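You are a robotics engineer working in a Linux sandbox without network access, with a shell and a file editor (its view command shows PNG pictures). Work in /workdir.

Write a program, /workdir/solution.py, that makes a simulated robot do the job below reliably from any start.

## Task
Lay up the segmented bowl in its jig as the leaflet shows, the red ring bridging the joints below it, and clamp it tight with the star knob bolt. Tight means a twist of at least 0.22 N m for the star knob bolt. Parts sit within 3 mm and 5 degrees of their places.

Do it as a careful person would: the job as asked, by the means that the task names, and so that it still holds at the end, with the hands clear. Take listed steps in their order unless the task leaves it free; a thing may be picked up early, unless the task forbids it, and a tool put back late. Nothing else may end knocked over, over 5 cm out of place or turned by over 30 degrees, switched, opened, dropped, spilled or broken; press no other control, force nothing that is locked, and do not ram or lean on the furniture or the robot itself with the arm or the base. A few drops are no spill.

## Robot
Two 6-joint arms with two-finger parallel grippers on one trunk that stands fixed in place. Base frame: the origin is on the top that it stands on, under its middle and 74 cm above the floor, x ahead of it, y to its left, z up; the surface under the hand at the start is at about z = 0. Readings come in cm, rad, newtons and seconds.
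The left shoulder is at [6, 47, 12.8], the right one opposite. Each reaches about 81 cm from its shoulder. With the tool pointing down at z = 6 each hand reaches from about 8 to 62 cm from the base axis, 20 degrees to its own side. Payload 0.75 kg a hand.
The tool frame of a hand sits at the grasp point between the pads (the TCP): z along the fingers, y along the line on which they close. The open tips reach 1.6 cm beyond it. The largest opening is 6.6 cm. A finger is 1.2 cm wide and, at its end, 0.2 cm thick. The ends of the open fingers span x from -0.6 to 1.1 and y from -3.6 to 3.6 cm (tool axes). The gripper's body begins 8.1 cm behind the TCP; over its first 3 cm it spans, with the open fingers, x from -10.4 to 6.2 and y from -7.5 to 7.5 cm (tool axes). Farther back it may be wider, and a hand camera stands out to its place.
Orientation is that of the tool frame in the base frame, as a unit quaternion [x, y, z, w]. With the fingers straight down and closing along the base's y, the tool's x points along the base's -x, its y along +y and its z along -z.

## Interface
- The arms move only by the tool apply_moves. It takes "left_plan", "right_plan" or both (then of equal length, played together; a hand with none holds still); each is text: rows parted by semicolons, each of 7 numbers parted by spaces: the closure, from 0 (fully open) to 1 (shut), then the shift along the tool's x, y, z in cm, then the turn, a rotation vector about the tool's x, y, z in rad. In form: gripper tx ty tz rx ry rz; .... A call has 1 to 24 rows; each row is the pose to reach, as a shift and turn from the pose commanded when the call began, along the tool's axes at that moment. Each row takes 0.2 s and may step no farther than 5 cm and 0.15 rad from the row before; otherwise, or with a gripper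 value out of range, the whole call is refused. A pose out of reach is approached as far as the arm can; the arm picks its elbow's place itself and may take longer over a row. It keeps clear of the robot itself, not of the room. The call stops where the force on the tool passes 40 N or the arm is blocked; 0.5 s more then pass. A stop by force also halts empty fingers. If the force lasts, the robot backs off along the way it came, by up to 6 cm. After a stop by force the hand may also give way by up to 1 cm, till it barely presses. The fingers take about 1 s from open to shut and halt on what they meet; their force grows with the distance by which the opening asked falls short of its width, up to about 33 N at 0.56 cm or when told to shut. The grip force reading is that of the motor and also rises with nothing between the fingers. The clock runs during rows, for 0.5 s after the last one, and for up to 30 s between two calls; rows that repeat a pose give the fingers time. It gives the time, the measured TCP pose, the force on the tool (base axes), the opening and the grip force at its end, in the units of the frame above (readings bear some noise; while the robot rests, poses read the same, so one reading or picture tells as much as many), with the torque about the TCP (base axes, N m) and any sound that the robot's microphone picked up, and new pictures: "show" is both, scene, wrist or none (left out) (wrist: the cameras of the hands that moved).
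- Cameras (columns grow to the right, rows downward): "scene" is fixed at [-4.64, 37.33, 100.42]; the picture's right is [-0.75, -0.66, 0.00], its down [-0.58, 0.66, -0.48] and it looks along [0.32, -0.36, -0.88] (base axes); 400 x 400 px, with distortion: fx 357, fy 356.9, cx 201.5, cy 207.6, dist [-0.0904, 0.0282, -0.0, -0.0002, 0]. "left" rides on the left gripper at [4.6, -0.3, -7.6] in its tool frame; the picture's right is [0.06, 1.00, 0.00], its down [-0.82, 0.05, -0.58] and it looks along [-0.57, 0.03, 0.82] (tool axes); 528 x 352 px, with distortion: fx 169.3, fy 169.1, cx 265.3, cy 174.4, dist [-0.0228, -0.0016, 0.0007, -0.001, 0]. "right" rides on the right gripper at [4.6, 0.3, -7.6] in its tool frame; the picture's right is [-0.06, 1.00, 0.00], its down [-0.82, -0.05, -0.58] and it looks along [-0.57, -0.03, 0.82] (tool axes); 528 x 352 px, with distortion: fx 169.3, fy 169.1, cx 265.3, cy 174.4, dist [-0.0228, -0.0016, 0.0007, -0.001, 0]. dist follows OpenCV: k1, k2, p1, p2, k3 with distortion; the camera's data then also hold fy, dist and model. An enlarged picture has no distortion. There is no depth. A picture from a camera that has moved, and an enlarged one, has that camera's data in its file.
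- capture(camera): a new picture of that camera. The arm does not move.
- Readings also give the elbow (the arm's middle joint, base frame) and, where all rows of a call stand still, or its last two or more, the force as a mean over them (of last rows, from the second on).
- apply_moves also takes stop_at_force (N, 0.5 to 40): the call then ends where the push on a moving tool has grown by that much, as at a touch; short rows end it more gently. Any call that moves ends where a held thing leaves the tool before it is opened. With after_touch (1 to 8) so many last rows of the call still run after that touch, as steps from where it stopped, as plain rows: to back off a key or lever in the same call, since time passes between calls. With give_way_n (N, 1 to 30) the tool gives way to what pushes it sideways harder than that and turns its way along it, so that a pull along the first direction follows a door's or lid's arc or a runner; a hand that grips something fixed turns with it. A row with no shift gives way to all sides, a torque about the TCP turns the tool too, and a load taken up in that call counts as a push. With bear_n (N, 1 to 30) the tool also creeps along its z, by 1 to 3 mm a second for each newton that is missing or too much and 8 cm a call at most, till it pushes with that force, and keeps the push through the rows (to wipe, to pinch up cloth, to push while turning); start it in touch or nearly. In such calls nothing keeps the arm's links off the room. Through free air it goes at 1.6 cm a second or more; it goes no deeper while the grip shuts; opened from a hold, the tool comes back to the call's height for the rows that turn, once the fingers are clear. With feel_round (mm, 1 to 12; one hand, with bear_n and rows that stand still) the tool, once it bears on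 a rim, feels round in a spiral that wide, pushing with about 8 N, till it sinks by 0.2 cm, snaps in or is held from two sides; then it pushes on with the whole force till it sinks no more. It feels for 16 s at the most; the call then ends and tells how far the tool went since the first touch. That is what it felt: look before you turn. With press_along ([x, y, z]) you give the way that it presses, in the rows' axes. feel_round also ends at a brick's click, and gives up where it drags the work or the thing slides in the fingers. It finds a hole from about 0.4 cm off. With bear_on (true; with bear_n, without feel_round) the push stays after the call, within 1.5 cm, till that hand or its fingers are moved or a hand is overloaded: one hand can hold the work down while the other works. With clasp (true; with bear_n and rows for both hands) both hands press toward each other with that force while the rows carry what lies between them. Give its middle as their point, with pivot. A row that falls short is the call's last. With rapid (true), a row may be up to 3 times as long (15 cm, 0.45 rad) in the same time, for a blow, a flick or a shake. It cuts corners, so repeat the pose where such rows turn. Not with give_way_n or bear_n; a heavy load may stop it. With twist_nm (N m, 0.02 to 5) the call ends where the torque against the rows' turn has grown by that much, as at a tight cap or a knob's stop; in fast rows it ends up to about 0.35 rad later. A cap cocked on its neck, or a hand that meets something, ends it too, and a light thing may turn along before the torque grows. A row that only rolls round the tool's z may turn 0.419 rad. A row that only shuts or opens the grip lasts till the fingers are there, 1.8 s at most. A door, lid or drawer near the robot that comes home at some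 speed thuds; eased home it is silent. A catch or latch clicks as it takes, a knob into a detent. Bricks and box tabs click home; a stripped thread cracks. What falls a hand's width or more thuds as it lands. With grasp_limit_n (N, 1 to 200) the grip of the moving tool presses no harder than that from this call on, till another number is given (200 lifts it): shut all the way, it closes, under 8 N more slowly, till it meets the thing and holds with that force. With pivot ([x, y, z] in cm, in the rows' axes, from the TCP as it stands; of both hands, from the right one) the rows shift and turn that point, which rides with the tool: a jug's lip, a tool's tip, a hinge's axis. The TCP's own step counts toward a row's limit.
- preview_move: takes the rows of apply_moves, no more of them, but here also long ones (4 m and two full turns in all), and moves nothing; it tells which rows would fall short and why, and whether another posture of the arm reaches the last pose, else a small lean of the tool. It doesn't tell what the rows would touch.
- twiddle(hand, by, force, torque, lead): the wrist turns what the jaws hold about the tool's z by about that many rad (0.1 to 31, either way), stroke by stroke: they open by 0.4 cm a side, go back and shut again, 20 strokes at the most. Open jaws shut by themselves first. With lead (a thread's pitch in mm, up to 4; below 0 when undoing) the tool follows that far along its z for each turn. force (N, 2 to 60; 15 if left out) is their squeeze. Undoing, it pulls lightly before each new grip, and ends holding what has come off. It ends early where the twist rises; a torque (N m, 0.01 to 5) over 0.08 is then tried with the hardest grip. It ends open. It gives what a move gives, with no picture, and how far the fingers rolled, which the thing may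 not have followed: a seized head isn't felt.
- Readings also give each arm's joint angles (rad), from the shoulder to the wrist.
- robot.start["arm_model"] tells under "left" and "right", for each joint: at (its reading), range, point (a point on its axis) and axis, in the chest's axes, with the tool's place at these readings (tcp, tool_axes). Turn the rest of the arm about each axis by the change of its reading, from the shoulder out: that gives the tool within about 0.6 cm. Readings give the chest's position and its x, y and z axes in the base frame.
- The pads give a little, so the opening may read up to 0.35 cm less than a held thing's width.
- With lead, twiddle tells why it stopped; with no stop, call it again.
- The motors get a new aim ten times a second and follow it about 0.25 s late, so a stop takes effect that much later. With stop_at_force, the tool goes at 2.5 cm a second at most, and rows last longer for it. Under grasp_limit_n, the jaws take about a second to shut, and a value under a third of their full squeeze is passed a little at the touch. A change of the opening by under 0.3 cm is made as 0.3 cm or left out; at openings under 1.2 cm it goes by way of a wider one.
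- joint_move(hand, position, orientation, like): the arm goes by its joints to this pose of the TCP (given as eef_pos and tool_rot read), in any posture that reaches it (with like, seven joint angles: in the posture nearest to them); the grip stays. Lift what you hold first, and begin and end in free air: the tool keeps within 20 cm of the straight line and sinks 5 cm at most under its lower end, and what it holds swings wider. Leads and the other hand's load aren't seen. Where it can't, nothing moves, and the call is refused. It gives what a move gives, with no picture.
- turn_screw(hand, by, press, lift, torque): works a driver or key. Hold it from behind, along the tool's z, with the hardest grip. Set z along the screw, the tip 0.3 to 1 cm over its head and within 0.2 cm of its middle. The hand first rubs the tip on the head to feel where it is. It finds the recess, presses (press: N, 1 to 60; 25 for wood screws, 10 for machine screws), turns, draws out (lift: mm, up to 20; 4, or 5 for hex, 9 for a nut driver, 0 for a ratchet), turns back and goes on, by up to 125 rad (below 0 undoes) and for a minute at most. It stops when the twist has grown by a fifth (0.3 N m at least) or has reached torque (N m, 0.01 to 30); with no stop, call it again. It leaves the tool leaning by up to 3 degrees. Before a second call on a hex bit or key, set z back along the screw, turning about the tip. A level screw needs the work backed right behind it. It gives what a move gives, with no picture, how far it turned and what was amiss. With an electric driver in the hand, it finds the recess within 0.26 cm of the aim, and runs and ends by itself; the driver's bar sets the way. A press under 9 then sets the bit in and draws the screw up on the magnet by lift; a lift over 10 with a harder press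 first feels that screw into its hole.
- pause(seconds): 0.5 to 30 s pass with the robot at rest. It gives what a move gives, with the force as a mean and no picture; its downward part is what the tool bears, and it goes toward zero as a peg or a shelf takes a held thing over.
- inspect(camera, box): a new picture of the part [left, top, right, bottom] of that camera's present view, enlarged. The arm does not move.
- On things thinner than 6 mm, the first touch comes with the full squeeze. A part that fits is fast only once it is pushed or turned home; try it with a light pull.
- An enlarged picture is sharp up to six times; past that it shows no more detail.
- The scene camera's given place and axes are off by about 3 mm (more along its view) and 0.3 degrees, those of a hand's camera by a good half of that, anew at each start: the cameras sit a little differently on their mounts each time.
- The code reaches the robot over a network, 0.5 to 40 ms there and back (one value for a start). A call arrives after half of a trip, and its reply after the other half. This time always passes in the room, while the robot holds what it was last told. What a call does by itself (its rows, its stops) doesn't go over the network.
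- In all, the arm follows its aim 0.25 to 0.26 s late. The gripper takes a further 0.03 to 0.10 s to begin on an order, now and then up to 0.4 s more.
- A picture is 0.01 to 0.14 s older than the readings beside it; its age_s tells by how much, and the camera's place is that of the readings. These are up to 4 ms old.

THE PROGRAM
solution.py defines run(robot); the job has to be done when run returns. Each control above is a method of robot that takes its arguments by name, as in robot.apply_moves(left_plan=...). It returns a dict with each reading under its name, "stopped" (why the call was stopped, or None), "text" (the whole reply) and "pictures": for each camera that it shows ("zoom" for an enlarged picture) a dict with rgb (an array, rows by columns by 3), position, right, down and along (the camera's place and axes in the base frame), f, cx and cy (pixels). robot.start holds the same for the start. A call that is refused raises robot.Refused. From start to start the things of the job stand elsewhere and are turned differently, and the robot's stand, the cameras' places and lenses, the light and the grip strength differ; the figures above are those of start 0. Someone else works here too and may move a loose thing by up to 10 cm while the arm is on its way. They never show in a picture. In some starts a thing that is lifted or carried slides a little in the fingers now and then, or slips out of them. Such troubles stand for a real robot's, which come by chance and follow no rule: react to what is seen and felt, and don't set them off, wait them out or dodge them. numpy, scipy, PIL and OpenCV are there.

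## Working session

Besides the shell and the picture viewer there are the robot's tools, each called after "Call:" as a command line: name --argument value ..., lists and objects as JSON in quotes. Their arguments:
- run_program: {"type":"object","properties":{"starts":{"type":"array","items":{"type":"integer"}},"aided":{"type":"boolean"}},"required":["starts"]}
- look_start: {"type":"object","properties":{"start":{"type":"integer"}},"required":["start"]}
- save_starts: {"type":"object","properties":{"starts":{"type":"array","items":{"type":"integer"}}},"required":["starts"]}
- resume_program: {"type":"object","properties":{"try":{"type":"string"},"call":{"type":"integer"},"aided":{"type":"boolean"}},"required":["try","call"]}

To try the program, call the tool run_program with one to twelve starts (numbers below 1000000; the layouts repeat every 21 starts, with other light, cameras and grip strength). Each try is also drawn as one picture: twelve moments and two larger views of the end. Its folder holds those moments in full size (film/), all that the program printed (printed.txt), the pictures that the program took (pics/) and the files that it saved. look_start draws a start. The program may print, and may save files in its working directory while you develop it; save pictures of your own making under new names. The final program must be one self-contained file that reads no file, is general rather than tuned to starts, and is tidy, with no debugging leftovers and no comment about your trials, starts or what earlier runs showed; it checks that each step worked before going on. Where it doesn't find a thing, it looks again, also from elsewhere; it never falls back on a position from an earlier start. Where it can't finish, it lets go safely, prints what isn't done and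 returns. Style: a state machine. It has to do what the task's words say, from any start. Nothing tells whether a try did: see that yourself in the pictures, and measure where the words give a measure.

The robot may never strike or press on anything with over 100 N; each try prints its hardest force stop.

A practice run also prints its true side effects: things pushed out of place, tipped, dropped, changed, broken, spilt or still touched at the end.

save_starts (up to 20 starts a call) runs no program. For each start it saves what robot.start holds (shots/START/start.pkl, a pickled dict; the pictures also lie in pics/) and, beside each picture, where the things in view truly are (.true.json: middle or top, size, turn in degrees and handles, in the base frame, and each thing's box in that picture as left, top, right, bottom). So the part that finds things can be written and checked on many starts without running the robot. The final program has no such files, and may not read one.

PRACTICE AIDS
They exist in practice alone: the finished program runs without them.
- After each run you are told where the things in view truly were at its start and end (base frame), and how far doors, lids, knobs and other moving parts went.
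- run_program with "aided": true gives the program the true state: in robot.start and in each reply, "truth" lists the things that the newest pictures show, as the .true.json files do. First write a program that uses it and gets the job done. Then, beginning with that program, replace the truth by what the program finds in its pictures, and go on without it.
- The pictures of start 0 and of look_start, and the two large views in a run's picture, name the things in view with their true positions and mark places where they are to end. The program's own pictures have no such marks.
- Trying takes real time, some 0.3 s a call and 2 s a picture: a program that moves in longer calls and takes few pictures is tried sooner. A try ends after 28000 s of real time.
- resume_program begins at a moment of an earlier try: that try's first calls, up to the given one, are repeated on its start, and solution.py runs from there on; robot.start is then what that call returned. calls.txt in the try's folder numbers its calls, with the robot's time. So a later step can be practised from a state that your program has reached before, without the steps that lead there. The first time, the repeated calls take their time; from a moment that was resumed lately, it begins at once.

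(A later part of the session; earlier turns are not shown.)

```bash
cd /workdir && wc -l src/*.py dev/*.py && cat src/6_planner.py
```

```text
   110 src/1_geometry.py
   285 src/2_arm.py
   179 src/3_shapes.py
   303 src/4_vision.py
   305 src/5_world.py
   307 src/6_planner.py
   440 src/7_job.py
    26 dev/common.py
    16 dev/e2.py
    16 dev/e3.py
    22 dev/e4.py
    18 dev/e5.py
    26 dev/e6.py
    13 dev/e7.py
    15 dev/e8.py
     3 dev/ed.py
    31 dev/kin0.py
    37 dev/lib0.py
    21 dev/logwrap.py
    10 dev/pics.py
    12 dev/plot.py
    20 dev/r1.py
    51 dev/replay.py
     6 dev/resume.py
    19 dev/sim.py
    20 dev/snap.py
    14 dev/t1.py
    36 dev/t10.py
    35 dev/t11.py
    12 dev/t12.py
    27 dev/t13.py
    14 dev/t14.py
    17 dev/t15.py
    14 dev/t16.py
     8 dev/t17.py
     8 dev/t18.py
    18 dev/t19.py
    35 dev/t2.py
     7 dev/t20.py
    32 dev/t21.py
    28 dev/t22.py
     7 dev/t23.py
    27 dev/t24.py
    17 dev/t25.py
    13 dev/t26.py
    13 dev/t27.py
     9 dev/t28.py
    10 dev/t29.py
    38 dev/t3.py
    30 dev/t30.py
    23 dev/t31.py
    12 dev/t32.py
    39 dev/t33.py
     9 dev/t34.py
    24 dev/t35.py
    10 dev/t36.py
    12 dev/t37.py
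    45 dev/t4.py
    15 dev/t5.py
    13 dev/t6.py
    18 dev/t7.py
    19 dev/t8.py
    11 dev/t9.py
   110 dev/vis0.py
    13 dev/x1.py
     8 dev/x2.py
    12 dev/x3.py
    25 dev/x4.py
  3198 total

# ------------------------------------------------------------------------------------------ planner

INWARD_LIMIT = 76.3 * DEG
HOVER, LIFT, RELAY_COST = 7.0, 5.0, 8.0
PAD = (0.2, 0, 1.1)
PALM = np.array([(x, s * y) for x, y in ((6.2, 4), (3.5, 7.5), (-4, 7.5), (-10.4, 3.5)) for s in (-1, 1)])
BODY = np.vstack([extrude(PALM, -8.1, -12), extrude([(-12.5, -3), (-12.5, 3)], -11, -15),
                  extrude(polygon(4.5, 8), -12, -24)])
KNUCKLES = extrude([(x, y) for x in (-2.5, 2.5) for y in (-7, 7)], -5.8, -8.1)


class Room:
    """The obstacles as points, to tell which postures and ways are clear."""

    hulls = {}

    def __init__(self, world, without=None):
        self.world = world
        face = [(12 * t + back, y, 29 * t) for t in np.linspace(0, 1, 14) for y in np.linspace(-21, 21, 18)
                for back in (np.linspace(0, 20 * (1 - t), 6) if abs(y) == 21 else [0])]
        columns = [(centre, radius, z) for centre, _ in ROBOT_FEET[1:]
                   for radius, z in ((10.5, 1), (8.5, 4), (8.5, 8), (8.5, 12), (8, 16))]
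        columns += [((0, 0), 5 if z < 8 else 3.2, z) for z in range(1, 45, 3)]
        self.points = np.vstack([apply(world.leaflet.pose, face)]
                                + [extrude(polygon(r, int(r * 3)) + c, z, z)[:int(r * 3)] for c, r, z in columns]
                                + [apply(t.pose, np.vstack([t.shape.samples[::2, :3], t.shape.corners, t.shape.skin]))
                                   for t in (world.jig, *world.things) if t is not without])

    def hand(self, opening):
        key = round(opening, 1)
        if key not in self.hulls:
            pieces = [finger(key, -1), finger(key, 1), KNUCKLES, BODY]
            self.hulls[key] = [(points, hull(points)) for points in pieces]
        return self.hulls[key]

    def gap(self, corners, planes, frame, points, floor):
        """How far a convex piece in this pose stays from the points, the floor and the walls, at least."""
        placed = apply(frame, corners)
        x, y, z = (placed - self.world.jig.place).T
        gap = min(z.min() - floor, TABLE_AHEAD - x.max(), TABLE_ASIDE + y.min(), TABLE_ASIDE + 10 - y.max(), 3.0)
        near = points[((points > placed.min(axis=0) - 3) & (points < placed.max(axis=0) + 3)).all(axis=1)]
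        return min(gap, outside(planes @ inv(frame), near).min()) if len(near) else gap

    def free_for(self, thing, frame, gap):
        return all(self.gap(corners, planes, frame, self.points, -3) > gap for corners, planes in thing.shape.solids)

    def clearance(self, tool, opening, held=None, floor=0.0):
        """The gaps round the fingers, with what they hold, and round the rest of the hand."""
        points = self.points[norm(self.points[:, :2] - tool[:2, 3], axis=1) < 32]
        gaps = [self.gap(corners, planes, tool, points, floor) for corners, planes in self.hand(opening)]
        load = [self.gap(corners, planes, tool @ held.in_hand, points, floor)
                for corners, planes in held.shape.solids] if held else []
        return min(gaps[:2] + load), min(gaps[2:])

    def route(self, arm, goal, held=None):
        """Joint angles along a clear way to the goal, raised and drawn in as far as need be."""
        def gaps(q):
            return self.clearance(arm.forward(q)[0], max(arm.opening, arm.width()), held, floor=3.0)

        start = arm.joints()
        times = np.linspace(0, 1, max(len(arm.steps(start, goal)) + 1, 5))[1:-1]
        tool, jacobian, _ = arm.chain((start + goal) / 2)
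        inward = unit(np.r_[(arm.shoulder - tool[:3, 3])[:2], 0])
        needed = np.minimum(np.minimum(gaps(start), gaps(goal)) - 0.2, [1.5, 1.2])
        for lift, pull in ((0, 0), (1.5, 0), (3, 0), (3, 5), (7, 0), (7, 6), (5, 12), (13, 6), (13, 14), (7, -6), (20, 10)):
            bulge = np.linalg.solve(jacobian.T @ jacobian + np.eye(6), jacobian[:3].T @ (lift * Z + pull * inward))
            bulge[3:] = 0, -bulge[1] - bulge[2], 0
            path = start + np.outer(times, goal - start) + np.outer(np.sin(np.pi * times) ** 0.7, bulge)
            if all(allowed(arm, q, 0) and (gaps(q) >= needed).all() for q in path):
                return [*path, goal]
        raise Trouble(f"no clear way for the {arm.name} arm")

    def strain(self, arm, tool, opening, finger_gap=1.2):
        """How awkward a pose is for the arm, or None if it is out of reach or not clear."""
        q = arm.solve(tool)
        if q is None or q[2] < 0.5 or q[4] < 0.45 or not allowed(arm, q - arm.errors[:6], 0.06):
            return None
        fingers, body = self.clearance(tool, opening)
        if fingers < finger_gap or body < 1.0:
            return None
        return (max(0.8 - q[2], 0) * 2 + max(0.9 - q[4], 0) * 2 + max(abs(q[5]) - 2.6, 0)
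                + max(2.5 - body, 0) * 0.6 + max(0.3 - INWARD_LIMIT + q[0] * arm.side - 0.2, 0) * 4)

    def vantage(self, arm, point, distance, heading=None, side=None):
        """A pose from which the hand's camera sees this point well, facing this way or aslant from this
        side if one is given."""
        bearing = np.arctan2(*(point - arm.shoulder)[1::-1])
        sight = arm.mount[:3, 3] + distance * unit(np.array([-0.17, 0, 1]))
        leans = [(0, 0)] + [axis * angle * DEG for axis in polygon(1, 8, bearing) for angle in (12, 24, 36)]
        found, roll = [], arm.joints()[5]
        for yaw, lean in itertools.product(np.arange(-150, 151, 30) * DEG, leans):
            tool = turn([*lean, 0]) @ turn(Z * (bearing + yaw)) @ DOWN
            tool[:3, 3] = point - tool[:3, :3] @ sight
            strain = self.strain(arm, tool, arm.opening, 2.5)
            if strain is not None:
                strain += 0.3 * abs(yaw + roll) if heading is None else abs(yaw - heading)
                slant = unit(tool[:3, :3] @ (arm.mount[:3, 3] - sight))[:2]
                strain += 2 * norm(lean) if side is None else 6 * norm(slant - polygon(0.45, 1, side))
                found.append((strain, len(found), tool))
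        if not found:
            raise Trouble(f"the {arm.name} camera cannot be brought to see the place")
        return min(found)[2]


def allowed(arm, q, margin):
    """Whether these motor angles are within the joints' ranges and keep the arm off the trunk."""
    low, high = arm.limits.T
    return (q > low + margin).all() and (q < high - margin).all() and q[0] * arm.side < INWARD_LIMIT - margin / 4


class Grasp:
    """A way to take a kind of thing from above. The pads close along a heading across a point of the
    thing as it lies on a level top, and the lowest corner of their tips comes to that point's height.
    It is good enough to "seat" the thing in the jig, only to "carry" it aside, or only to "slide" it.
    A thing that stands on edge (rolled by that angle) is taken to "tip" it, and let go half way over."""

    def __init__(self, kind, point, heading, lean, opening, width, use, cost=0.0, rolled=0):
        tool = turn(Z * heading * DEG) @ DOWN @ turn(Y * lean * DEG)
        lowest = apply(tool, finger(opening, 1)[:2])[:, 2].min()
        tool[:3, 3] = np.subtract(point, [*apply(tool, PAD)[:2], lowest])
        self.in_hand, self.opening, self.width = inv(tool) @ on_edge(kind, rolled), opening, width
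        self.use, self.cost = use, cost + (lean / 40) ** 2
        self.ending = inv(RESTS[kind]) @ shift(z=0.2 * bool(rolled)) @ on_edge(kind, rolled / 2)


def on_edge(kind, angle):
    """The pose of a thing on a level top, when it is rolled up from lying flat by this angle."""
    frame = turn(Y * angle * DEG) @ RESTS[kind]
    corners = apply(frame, SHAPES[kind].corners)
    return shift(-corners[:, 0].mean(), 0, -corners[:, 2].min()) @ frame if angle else frame


def tip_grasps(kind, height, thickness):
    return [Grasp(kind, (0, 0, height - 1.2), heading, lean, thickness + 1.6, thickness, "tip", 2, rolled)
            for rolled in (-90, 90) for heading in (-90, 90) for lean in range(-45, 46, 15)]


def segment_grasps(kind, width):
    """Square across the faces; to slide the segment, also askew or by its slanted ends."""
    return ([Grasp(kind, (0, 0, 0.9), heading, lean, width + room, width, "seat" if abs(lean) < 40 else "carry", cost)
             for heading in (-90, 90) for lean in range(-48, 49, 12) for room, cost in ((1.4, 0), (0.7, 1.5))]
            + [Grasp(kind, (0, y, 1.35), heading, lean, width + 0.6, width, "carry", 4)
               for heading in (-90, 90) for lean in (-30, 0, 30) for y in (-0.8, 0.8)]
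            + [Grasp(kind, (x, 0, 0.8), heading + flip, lean, FULL_OPENING, None, "slide", abs(heading) % 65 / 20)
               for x, heading in ((-1.3, 0), (-1.3, -8), (-1.3, 8), (0, -65), (0, 65)) for flip in (0, 180)
               for lean in range(-48, 49, 8)] + tip_grasps(kind, width, RING))


GRASPS = {
    "dark": segment_grasps("dark", BIG_WIDTH),
    "pale": segment_grasps("pale", BIG_WIDTH),
    "red": segment_grasps("red", RED_WIDTH),
    "foot": [Grasp("foot", (0, 0, 1.65), 0, lean, 6.2, 4.6, "seat") for lean in (-30, -15, 0, 15, 30)],
    "spacer": [Grasp("spacer", (0, 0, 0.35), 0, lean, 4.8, 3.4, "seat") for lean in (-30, -15, 0, 15, 30)]
    + tip_grasps("spacer", 3.4, SPACER),
    "bolt": [Grasp("bolt", (0, 0, 0.7), heading, lean, 5.6, 4.0, "seat" if heading == 0 and -40 < lean < 0 else "carry")
             for heading in (0, 180) for lean in range(-45, 46, 15)],
}
FINGERTIPS = Grasp("dark", (0, 0, RING), 0, 0, 0, None, "slide")
Move = namedtuple("Move", "thing arm grasp source target slot")


class Planner:
    """Chooses which arm takes which thing, how, and whether it has to be set aside on the way."""

    def __init__(self, world, arms):
        self.world, self.arms, self.failures = world, arms, Counter()

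    def ways(self, kind, *uses):
        return [(arm, grasp) for arm in self.arms for grasp in GRASPS[kind] if grasp.use in uses]

    def holds(self, room, poses, ways, lift):
        """For each of these ways (an arm and a grasp) that works at one of the poses: its cost and that pose."""
        found = {}
        for (arm, grasp), frame in itertools.product(ways, poses):
            tool = frame @ inv(grasp.in_hand)
            cost = room.strain(arm, tool, grasp.opening, 0.12)
            others = (tool @ shift(z=-HOVER), shift(z=lift) @ tool)
            if cost is not None and all(room.strain(arm, other, grasp.opening, 0.12) is not None for other in others):
                cost += grasp.cost / 2 + 0.03 * abs(arm.solve(tool)[5]) + self.failures[arm, grasp]
                if cost < found.get((arm, grasp), [np.inf])[0]:
                    found[arm, grasp] = (cost, frame)
        return found

    def picks(self, thing):
        ways = self.ways(thing.kind, "seat", "carry", *["tip"] * thing.astray)
        return self.holds(Room(self.world, thing), alike(thing.kind, thing.pose, thing.astray), ways, LIFT)

    def seats(self, slot):
        room = Room(self.world, self.world.occupant(slot))
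        return self.holds(room, alike(slot.kind, slot.pose, spun=True), self.ways(slot.kind, "seat"), 3.4)

    def choose(self, things, slots, busy):
        """The next move, such that as many things as can be go straight to their slots."""
        picks, seats = [self.picks(thing) for thing in things], [self.seats(slot) for slot in slots]
        costs, ways = np.zeros((len(things), len(slots))), {}
        for (i, thing), (j, slot) in itertools.product(enumerate(things), enumerate(slots)):
            direct = {way: picks[i][way][0] + seats[j][way][0] + 0.3 * (way[0] is not busy)
                      for way in picks[i] if way in seats[j]}
            ways[i, j] = min(direct, key=direct.get, default=None)
            costs[i, j] = direct.get(ways[i, j], RELAY_COST * (1 + (not picks[i]) + 9 * (not seats[j])))
            costs[i, j] += (100 * max(0.88 - thing.merit, 0) - 20 * (thing.slot is slot)
                            + 0.01 * norm(thing.place - slot.pose[:3, 3]))
        for i, j in sorted(zip(*linear_sum_assignment(costs)), key=costs.__getitem__):
            way = ways[i, j]
            if way:
                return Move(things[i], *way, picks[i][way][1], seats[j][way][1], slots[j])
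            if things[i].slot:
                return self.clear_away(things[i])
            move = self.relay(things[i], picks[i], seats[j]) if picks[i] else self.slide(things[i])
            if move:
                return move
        raise Trouble(f"no {slots[0].kind} part can be brought to its place")

    def relay(self, thing, picks, seats):
        """A move to a free place on the table from where the thing can go on to its slot."""
        picks, seats = cheapest(picks, 8), cheapest(seats, 8)
        room, options = Room(self.world, thing), []
        for tried, frame in enumerate(self.free_places(room, thing, self.world.jig.place)):
            poses = alike(thing.kind, frame)
            firsts = self.holds(room, poses, picks, LIFT)
            seconds = firsts and self.holds(room, poses, seats, LIFT)
            if seconds:
                onward = min(seconds[way][0] + seats[way][0] for way in seconds)
                options += [(picks[way][0] + cost + onward, way, target) for way, (cost, target) in firsts.items()]
            if options and (tried > 60 or not PERIODS[thing.kind] or min(option[0] for option in options) < 1.2):
                break
        if options:
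            _, way, target = min(options, key=lambda option: option[0])
            return Move(thing, *way, picks[way][1], target, None)

    def slide(self, thing):
        """A move that slides a thing which cannot be gripped well along the table to where it can."""
        room = Room(self.world, thing)
        grips = cheapest(self.holds(room, [thing.pose], self.ways(thing.kind, "slide"), 0), 8)
        steps = itertools.product(range(-9, 10, 3), range(-9, 10, 3), [0], [0], [0], np.arange(-90, 91, 30) * DEG)
        for motion in sorted(map(np.array, steps), key=lambda step: norm(step[:2]) + 4 * abs(step[5])) * bool(grips):
            sweep = [nudge(thing.pose, motion * part) for part in (0.25, 0.5, 0.75, 1)]
            if all(self.world.on_table(frame[:3, 3], 3) and room.free_for(thing, frame, 0.4) for frame in sweep):
                ways = grips
                for frame in sweep:
                    ways = self.holds(room, [frame], ways, 0)
                picks = ways and self.holds(room, sweep[-1:], self.ways(thing.kind, "seat"), LIFT)
                if picks and min(cost for cost, _ in picks.values()) < 0.9:
                    return Move(thing, *min(ways, key=lambda way: ways[way][0] + grips[way][0]), thing.pose, sweep[-1], None)

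    def clear_away(self, thing):
        """A move that takes a thing that is astray or in the way, and lays it flat on the table."""
        for way, (_, source) in cheapest(self.picks(thing), 1).items():
            return self.set_aside(Move(thing, *way, source, None, None))
        return self.drag(thing)

    def drag(self, thing):
        """A move in which the shut fingertips bear on a thing and draw it out of a corner."""
        room, options = Room(self.world, thing), []
        column = thing.shape.filling().mean(axis=0) @ thing.pose[:3, :3].T + thing.place + np.outer(np.arange(0, 5, 0.05), Z)
        top = column[np.argmax(np.min([outside(planes, column) for planes in thing.solids()], axis=0) > 0)]
        targets = [shift(*step) @ thing.pose for radius in (1, 2, 3.5) for step in polygon(radius, 12)]
        around = room.points[room.points[:, 2] > thing.corners()[:, 2].min() + 0.4, :2]
        target = max(targets, key=lambda frame: min(
            norm(around - corner[:2], axis=1).min() for corner in apply(frame, thing.shape.samples[::4, :3])))
        for yaw, lean in itertools.product(range(0, 360, 45), (0, 20, 40)):
            grasp = copy.copy(FINGERTIPS)
            grasp.in_hand = inv(level(*top, yaw * DEG) @ DOWN @ turn(Y * lean * DEG) @ shift(-0.25, 0, -1.6)) @ thing.pose
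            ways = self.holds(room, [thing.pose], [(arm, grasp) for arm in self.arms], 0)
            options += [(cost + lean / 50, way) for way, (cost, _) in self.holds(room, [target], ways, 0).items()]
        if not options:
            raise Trouble(f"the {thing.kind} part lies where the fingers cannot get at it")
        return Move(thing, *min(options, key=lambda option: option[0])[1], thing.pose, target, None)

    def set_aside(self, move):
        """The move that puts the thing down, in the same grasp, on a free place nearby."""
        thing, arm, grasp = move[:3]
        room, options = Room(self.world, thing), []
        for tried, frame in enumerate(self.free_places(room, thing, thing.place)):
            poses = [flat @ grasp.ending for flat in alike(thing.kind, frame)]
            options += self.holds(room, poses, [(arm, grasp)], LIFT).values()
            cost, target = min(options, key=lambda option: option[0], default=(np.inf, None))
            if cost - grasp.cost / 2 - self.failures[arm, grasp] < 0.1 + tried / 100:
                break
        if not options:
            raise Trouble(f"there is no free place for the {thing.kind} part")
        return move._replace(target=target, slot=None)

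    def free_places(self, room, thing, near):
        """Poses in which the thing could lie on the table with room to spare, the nearest first."""
        grid = np.array(list(itertools.product(np.arange(14, 54, 3.0), np.arange(-45, 46, 3.0), [0])))
        low = room.points[room.points[:, 2] < 8, :2]
        for spot in sorted(grid[self.world.on_table(grid, 5)], key=lambda spot: norm(spot - near)):
            if norm(spot - self.world.jig.place) > 13 and norm(low - spot[:2], axis=1).min() > 3.5:
                for yaw in np.arange(0, max(PERIODS[thing.kind], 0.01), 30 * DEG):
                    frame = level(*spot, yaw) @ RESTS[thing.kind]
                    if room.free_for(thing, frame, 2):
                        yield frame


def cheapest(holds, count):
    return dict(sorted(holds.items(), key=lambda item: item[1][0])[:count])


def alike(kind, frame, spun=False):
    """The poses that are as good as this one: a round thing may be spun about its axis. (The bolt's
    pose on the table tells which side is up, so it is spun only if asked.)"""
    if not PERIODS[kind] or kind == "bolt" and spun:
        return [frame @ turn(Z * yaw) for yaw in np.arange(0, 360, 20) * DEG]
    return [frame]
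```

```bash
cd /workdir && cat src/7_job.py
```

```text
# ---------------------------------------------------------------------------------------------- job

PITCH, STROKE, TORQUE = 0.125, 5.4, 0.36
PATIENCE, SEARCH_ROUNDS, TIME_LIMIT = 30, 3, 1600

# A part's way into its place, each step as (outward, up): where it is looked at, where it comes down
# to, where it is steadied, and where it is pressed.
WAYS_IN = {
    "dark": [(0.5, 3.4), (0.5, 0.85), (-0.1, 0.85), (-0.1, -0.03), (0.12, -0.05)],
    "red": [(0.55, 3.4), (0.55, 0.35), (0.06, 0.3), (0.06, -0.06)],
    "flat": [(0, 3.4), (0, 0.6), (0, 0.35), (0, -0.06)],
}
WAYS_IN["pale"] = WAYS_IN["dark"]


class Slot:
    """The place of one part in the jig."""

    def __init__(self, kind, frame):
        self.kind, self.pose, self.tries = kind, frame, 0

    def takes(self, thing):
        """Whether the thing sits well here. After each try a little more is let pass."""
        return self.kind == "bolt" or self.miss(thing) < min(0.15 + 0.04 * self.tries, 0.27)

    def miss(self, thing):
        """How far the thing is off, where 5 degrees count like 3 mm."""
        angle = norm(difference(thing.pose, self.pose)[3:]) if self.kind in SEGMENTS else norm(thing.pose[:2, 2])
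        return max(norm(thing.place - self.pose[:3, 3]), angle * 0.3 / (5 * DEG))


def leaflet_steps(jig):
    """The slots of each step of the leaflet, in its order."""
    def ring(kind, radius, z, eighths):
        return [Slot(kind, jig.pose @ turn(Z * EIGHTH * i) @ shift(radius, 0, z + RING / 2)) for i in eighths]

    def centred(kind, z):
        return [Slot(kind, jig.pose @ shift(z=z))]

    top = FLOOR + 2 * RING
    return [ring("dark", 6.9, FLOOR, range(0, 8, 2)), ring("pale", 6.9, FLOOR, range(1, 8, 2)),
            ring("red", 5.9, FLOOR + RING, np.arange(8) + 0.5), centred("foot", top), centred("spacer", top + FOOT),
            centred("bolt", CLAMPED)]


def covers(thing, slot):
    """Whether a thing in the jig lies on top of this slot."""
    offset = thing.place - slot.pose[:3, 3]
    return thing.slot.pose[2, 3] > slot.pose[2, 3] and (thing.kind not in SEGMENTS or norm(offset[:2]) < 5)


class Job:
    """Each state is a method that does one step, checks it and returns the next state."""

    def __init__(self, robot):
        self.link = Link(robot)
        self.arms = [Arm(self.link, name) for name in ("left", "right")]
        self.world = World(self.link)
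        self.planner = Planner(self.world, self.arms)
        self.steps, self.move, self.held, self.busy = [], None, None, None
        self.troubles, self.rounds, self.knob_heights, self.tight = 0, 0, [], False

    def run(self):
        state = self.survey
        while state:
            try:
                state = state()
            except (Trouble, ArithmeticError, ValueError, cv2.error) as trouble:
                print(f"{state.__name__}: {trouble}")
                self.troubles += 1
                last_chances = {PATIENCE + 3: self.let_go, PATIENCE + 4: self.finish, PATIENCE + 5: None}
                state = last_chances.get(self.troubles, self.recover)
        self.report()

    def report(self):
        undone = Counter(slot.kind for slot in itertools.chain(*self.steps)
                         if not (thing := self.world.occupant(slot)) or slot.miss(thing) > 0.3)
        for kind, count in undone.items():
            print(f"Not done: {count} {kind} part(s) not in place.")
        print("The bolt is tight." if self.tight else "Not done: the bowl is not clamped.")

    # Helpers

    def go(self, arm, goal):
        """Brings an arm to a pose in free air, after the other one has made way."""
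        if self.busy not in (None, arm):
            self.park(self.busy)
        self.busy = arm
        arm.arrive(Room(self.world, self.held).route(arm, arm.inverse(goal), self.held))

    def park(self, arm):
        self.go(arm, rest_pose(arm))
        self.busy = None

    def look_at(self, arm, point, distance, **wishes):
        self.go(arm, Room(self.world).vantage(arm, point, distance, **wishes))
        return self.world.look(arm)

    def nearer_arm(self, point):
        return min(self.arms, key=lambda arm: norm(point - arm.shoulder))

    def seated(self):
        return [thing for thing in self.world.things if thing.slot]

    def over_jig(self, thing):
        return thing.place[2] > 2 and norm((thing.place - self.world.jig.place)[:2]) < 15

    def is_filled(self, slot):
        thing = self.world.occupant(slot)
        return thing is not None and slot.takes(thing)

    # States

    def survey(self):
        """Finds the jig and the parts, and lets each arm learn its errors over the jig."""
        for arm in self.arms:
            arm.fall_in_step()
            arm.arrive([arm.inverse(rest_pose(arm))])
        view = self.world.find_jig()
        if view is None:
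            raise Trouble("the jig is not to be seen")
        self.world.scan(view)
        self.world.forget_views()
        for arm in self.arms:
            arm.opening = 4.8
            for distance, heading in ((30, 0), (24, -90), (17, 60)):
                view = self.look_at(arm, self.world.jig.place + Z * FLOOR, distance, heading=heading * arm.side * DEG)
                self.world.discover(view)
            if not self.world.sight_fingers(arm):
                raise Trouble(f"the {arm.name} fingertips are not to be seen")
        self.steps = leaflet_steps(self.world.jig)
        return self.choose

    def choose(self):
        """Picks the next part of the first step that is not done, once nothing lies in its way."""
        world, self.move = self.world, None
        if self.tight or self.troubles > PATIENCE or self.link.readings["time"] > TIME_LIMIT:
            return self.finish
        if self.is_filled(self.steps[-1][0]):
            return self.reach_knob
        world.lost = [thing for thing in world.lost if world.missing()[thing.kind] or self.over_jig(thing)]
        if world.lost:
            return self.examine
        slots = next(empty for step in self.steps if (empty := [s for s in step if not self.is_filled(s)]))
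        in_the_way = [t for t in world.things if t.astray or t.slot and any(covers(t, slot) for slot in slots)]
        things = [thing for thing in world.of_kind(slots[0].kind) if thing.slot in (None, *slots)]
        if in_the_way:
            self.move = self.planner.clear_away(max(in_the_way, key=lambda thing: thing.place[2]))
        elif not things or world.unseen and world.missing() and self.rounds == 0:
            return self.search
        else:
            self.move = self.planner.choose(things, slots, self.busy)
        return self.approach

    def search(self):
        """Looks at a part of the table that has not been seen yet; when all has been, begins anew."""
        world = self.world
        if not world.unseen:
            self.rounds += 1
            world.lost = [Thing(kind, world.jig.pose) for kind in world.missing() if kind in GRASPS]
            world.forget_views()
            return self.choose if self.rounds <= SEARCH_ROUNDS else self.finish
        near = (self.busy or self.arms[0]).tool()[:3, 3]
        world.unseen.sort(key=lambda spot: norm(spot - near))
        spot = world.unseen.pop(0)
        arm = self.nearer_arm(spot)
        arm.opening = 5.5
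        world.discover(self.look_at(arm, spot, 30 - 3 * self.rounds, heading=[0, 1.2, -1.2][self.rounds % 3]))
        return self.choose

    def examine(self):
        """Looks from three sides where a part was lost. Near the jig, also sees what it has upset."""
        world, lost = self.world, self.world.lost.pop()
        top = max((thing.corners()[:, 2].max() for thing in self.seated()), default=0) * self.over_jig(lost)
        place, arm = np.r_[lost.place[:2], max(top, 1.5)], self.nearer_arm(lost.place)
        self.troubles, arm.opening = min(self.troubles + 1, PATIENCE + 2), FULL_OPENING
        views = [self.look_at(arm, place, 21, side=self.troubles + 2.1 * i) for i in range(3)]
        if lost.kind == "bolt" and self.over_jig(lost) and world.sight_knob(arm, lost):
            lost.slot, lost.doubt = self.steps[-1][0], FIXED
            world.things.append(lost)
        stray = world.missing()[lost.kind] and find_stray(world, views, lost.kind, place)
        if stray:
            self.adopt(stray)
        if self.over_jig(lost):
            world.review(views, [t for t in self.seated() if not any(covers(o, t.slot) for o in self.seated())])
        for view in views:
            world.discover(view)
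        if world.missing()[lost.kind] and not world.unseen:
            world.forget_views()
        return self.choose

    def adopt(self, stray):
        """Takes in a part that was found again: in or near its slot, flat on the table, or astray."""
        flat = laid_flat(stray.kind, stray.pose)
        slots = [slot for slot in itertools.chain(*self.steps[:-1])
                 if slot.kind == stray.kind and not self.world.occupant(slot) and slot.miss(stray) < 0.9]
        if slots:
            stray.slot, stray.doubt = slots[0], FIXED
        elif abs(apply(flat, stray.shape.corners) - stray.corners()).max() < 0.45:
            stray.pose, stray.doubt = flat, LOOSE
        stray.merit = 1.0
        self.world.things.append(stray)

    def approach(self):
        """Hovers over the part, and makes sure that it lies there."""
        thing, arm, grasp, source, _, _ = self.move
        expected, arm.opening = thing.pose, grasp.opening
        self.go(arm, source @ inv(grasp.in_hand) @ shift(z=-HOVER))
        view = self.world.look(arm)
        if thing.slot is None and not self.world.confirm(view, thing):
            return self.choose
        moved = difference(thing.pose, expected)
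        if norm(moved[:3]) > 2 or norm(moved[3:]) > 0.2:
            return self.choose
        self.move = self.move._replace(source=nudge(source, moved))
        return self.grip

    def grip(self):
        thing, arm, grasp, source, _, _ = self.move
        goal = source @ inv(grasp.in_hand)
        arm.settle(goal @ shift(z=-2.5), 0.15)
        arm.follow(arm.line(goal))
        if norm(difference(goal, arm.tool())[:3]) > 0.4:
            raise Trouble(f"the fingers do not get round the {thing.kind} part")
        if grasp.use == "slide":
            return self.slide
        width = arm.set_opening(0, grasp_limit_n=200)
        if abs(width - grasp.width) > 0.6:
            raise Trouble(f"the grip on the {thing.kind} part is {width:.1f} cm wide")
        self.held, thing.slot, thing.in_hand = thing, None, inv(arm.tool()) @ source
        thing.in_hand[1] = grasp.in_hand[1]
        thing.in_hand = pose(Rotation.from_matrix(thing.in_hand[:3, :3]).as_matrix(), thing.in_hand[:3, 3])
        arm.arrive(arm.line(shift(z=LIFT) @ goal))
        return self.carry

    def slide(self):
        """Slides an awkwardly lying part along, in a light grip or under the fingertips."""
        thing, arm, grasp, source, target, _ = self.move
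        arm.set_opening(0, grasp_limit_n=6)
        thing.in_hand = inv(arm.tool()) @ source
        press = shift(z=0 if grasp.opening else -0.45)
        arm.follow(arm.line(*(press @ frame @ inv(grasp.in_hand) for frame in (source, target))))
        return self.release

    def way_in(self):
        """The tool's poses that set the held part down."""
        thing, _, _, _, target, slot = self.move
        steps = WAYS_IN.get(slot and slot.kind, WAYS_IN["flat"])
        return [shift(z=up) @ target @ shift(outward) @ inv(thing.in_hand) for outward, up in steps]

    def carry(self):
        """Brings the part over its place, and sees how it lies in the fingers."""
        thing, arm, _, _, _, slot = self.move
        if slot and slot.kind == "bolt":
            return self.aim_bolt
        self.go(arm, self.way_in()[0])
        if not self.world.weigh_up(self.world.look(arm, thing), thing) and slot:
            raise Trouble(f"the {thing.kind} part cannot be made out in the fingers")
        return self.seat

    def seat(self):
        """Sets the part down: with care in a slot, straight down on the table."""
        thing, arm, _, _, _, slot = self.move
        above, lowered, steadied, *pressed = self.way_in()
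        if slot:
            arm.settle(shift(z=-0.8) @ above, 0.17, thing.in_hand[:3, 3])
            arm.follow(arm.line(lowered))
            arm.settle(steadied, 0.09, thing.in_hand[:3, 3])
        arm.follow(arm.line(*pressed))
        return self.release

    def release(self):
        thing, arm, grasp, _, _, slot = self.move
        thing.pose, thing.slot = arm.tool() @ thing.in_hand, slot
        thing.doubt = FIXED if slot else ASTRAY
        if not slot and (grasp.use != "slide" or not self.over_jig(thing)):
            thing.pose, thing.doubt = laid_flat(thing.kind, thing.pose), LOOSE
        arm.set_opening(grasp.opening)
        self.held = None
        arm.arrive(arm.line(arm.tool() @ shift(z=-HOVER)))
        return self.check

    def check(self):
        """Sees where the part and its neighbours have come to lie."""
        thing, arm, grasp, _, _, slot = self.move
        if slot is None:
            self.planner.failures[arm, grasp] += 0.15
            self.world.confirm(self.world.look(arm), thing)
            return self.choose
        slot.tries += 1
        layer = [other for other in self.seated() if other.slot.pose[2, 3] == slot.pose[2, 3]]
        if slot.kind == "bolt":
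            support = {thing: 1.0 if self.world.sight_knob(arm, thing) else 0.1}
        else:
            for other in layer:
                other.doubt = SET_DOWN
            support = self.world.look(arm).support
        for other in layer:
            other.doubt = FIXED
            if (support.get(other) or 0.5) < (0.6 if other is thing else 0.3):
                self.world.lose(other)
        return self.choose

    def tip_at(self, place, z):
        """The tool's pose that holds the bolt upright, with its tip at this place and height."""
        return pose(self.move.target[:3, :3], [*place[:2], z + TIP]) @ inv(self.held.in_hand)

    def aim_bolt(self):
        """Holds the bolt's tip over the spacer, and takes a close look at both."""
        bolt, arm = self.move[:2]
        spacer = self.world.occupant(self.steps[4][0])
        self.go(arm, self.tip_at(spacer.place, STACK + 2))
        view = self.world.look(arm, bolt)
        self.world.weigh_up(view, bolt)
        arm.settle(self.tip_at(spacer.place, STACK + 1), 0.1, apply(bolt.in_hand, -Z * TIP))
        view = self.world.look(arm, bolt, view.box(np.vstack([bolt.corners(), spacer.corners()]), 15))
        if not self.world.sight_bolt(view, bolt, [view.tool @ bolt.in_hand @ shift(z=z) for z in (0, 0.3, -0.3)]):
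            raise Trouble("the bolt cannot be made out in the fingers")
        bolt.in_hand = inv(view.tool) @ bolt.pose
        return self.insert_bolt

    def insert_bolt(self):
        """Feeds the bolt through spacer and foot. Where the tip lands beside a hole, it tries round it."""
        bolt, arm = self.move[:2]
        tip, bias = apply(bolt.in_hand, -Z * TIP), np.zeros(2)
        for step, top in ((4, STACK), (3, STACK - SPACER)):
            hole = self.world.occupant(self.steps[step][0]).place[:2]
            for aside in bias + np.vstack([np.zeros((2, 2)), polygon(0.09, 4), polygon(0.16, 8)]):
                arm.settle(self.tip_at(hole + aside, top + 0.3), 0.06, tip)
                arm.follow(arm.line(self.tip_at(hole + aside, top - 0.7)))
                if apply(arm.tool(), tip)[2] < top - 0.4:
                    bias = aside
                    break
            else:
                raise Trouble("the bolt does not find its hole")
        for z in (5, 2.5, FLOOR - 0.4):
            arm.follow(arm.line(self.tip_at(self.world.jig.place[:2] + bias, z)))
        if apply(arm.tool(), tip)[2] > FLOOR + 1:
            raise Trouble("the bolt does not go down to its nut")
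        return self.release

    def reach_knob(self):
        """Sees how high the knob stands, and brings the nearer hand round it, the wrist on its axis."""
        bolt, centre = self.world.occupant(self.steps[-1][0]), self.world.jig.place
        arm = self.nearer_arm(centre)
        arm.opening = 5.4
        grip = level(*centre[:2], CLAMPED + 0.8, np.arctan2(*(centre - arm.shoulder)[1::-1])) @ DOWN
        self.go(arm, shift(z=3.5) @ grip)
        if not self.world.sight_knob(arm, bolt):
            raise Trouble("the knob cannot be made out")
        self.knob_heights.append(bolt.place[2])
        if len(self.knob_heights) > 3 and np.ptp(self.knob_heights[-3:]) < 0.05:
            self.knob_heights.clear()
            raise Trouble("the bolt does not go down")
        grip[:2, 3] = bolt.place[:2]
        arm.settle(grip @ shift(*-arm.roll_centre()), 0.1)
        return self.screw if bolt.place[2] > CLAMPED + 0.1 else self.tighten

    def screw(self):
        """Runs the bolt down in long strokes and a light grip, till it resists."""
        arm, bolt = self.busy, self.world.occupant(self.steps[-1][0])
        for _ in range(2 + int((bolt.place[2] - CLAMPED) / PITCH * 2 * np.pi / STROKE)):
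            if not arm.roll(-STROKE / 2) or abs(arm.set_opening(0, grasp_limit_n=8) - 3.75) > 0.6:
                raise Trouble("the fingers do not get hold of the knob")
            runs = arm.roll(STROKE / 2, twist_nm=0.1)
            arm.set_opening(5.4)
            if not runs:
                break
        self.leave_knob()
        return self.reach_knob

    def tighten(self):
        arm = self.busy
        reply = self.link.call("twiddle", hand=arm.name, by=6, force=15, torque=TORQUE, lead=10 * PITCH)
        arm.lose_step()
        self.tight = "torque asked" in (reply["stopped"] or "")
        self.leave_knob()
        if not self.tight:
            raise Trouble(f"the bolt is not tight yet ({reply['stopped']})")
        return self.choose

    def leave_knob(self):
        self.busy.arrive(self.busy.line(shift(z=3.5) @ self.busy.tool()))
        self.busy.fall_in_step()

    def recover(self):
        """Gets the hand free after a step that failed. What it still holds is set aside."""
        arm, move = self.busy, self.move
        if arm:
            if self.held:
                self.held.pose = arm.tool() @ self.held.in_hand
                if arm.width() < move.grasp.width - 1:
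                    self.held = None
            if not self.held and arm.opening == 0:
                arm.set_opening(min(arm.width() + 1.4, FULL_OPENING))
            self.back_out(arm)
        if move:
            self.planner.failures[move.arm, move.grasp] += 0.3
            if self.held:
                self.move = self.planner.set_aside(move)
                return self.carry
            self.world.lose(move.thing)
        return self.choose if self.steps else self.survey

    def back_out(self, arm):
        """Raises the hand, and what it holds, clear of the things round it."""
        tool = arm.tool()
        lowest = self.held.corners()[:, 2].min() if self.held else tool[2, 3] - 1.6
        tops = [thing.corners()[:, 2].max() for thing in (self.world.jig, *self.world.things)
                if thing is not self.held and norm((thing.place - tool[:3, 3])[:2]) < 11]
        rise = max(tops + [2]) + 1.5 - lowest
        if rise > 0:
            arm.follow(arm.line(shift(z=rise) @ tool if self.held else tool @ shift(z=-rise / max(-tool[2, 2], 0.6))))
        if not arm.in_step:
            arm.fall_in_step()

    def let_go(self):
        """Lowers what is still held till it touches, and lets it go."""
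        if self.held:
            arm, tool, self.held = self.busy, self.busy.tool(), None
            with contextlib.suppress(Trouble):
                arm.follow(arm.line(shift(z=2 - tool[2, 3]) @ tool), stop_at_force=12)
            arm.set_opening(min(arm.width() + 1.4, FULL_OPENING))
            arm.follow(arm.line(tool))
        return self.finish

    def finish(self):
        """Takes the hands clear."""
        if self.busy:
            self.park(self.busy)


def rest_pose(arm):
    return level(22, -41 * arm.side, 24, 0) @ DOWN


def run(robot):
    Job(robot).run()
```

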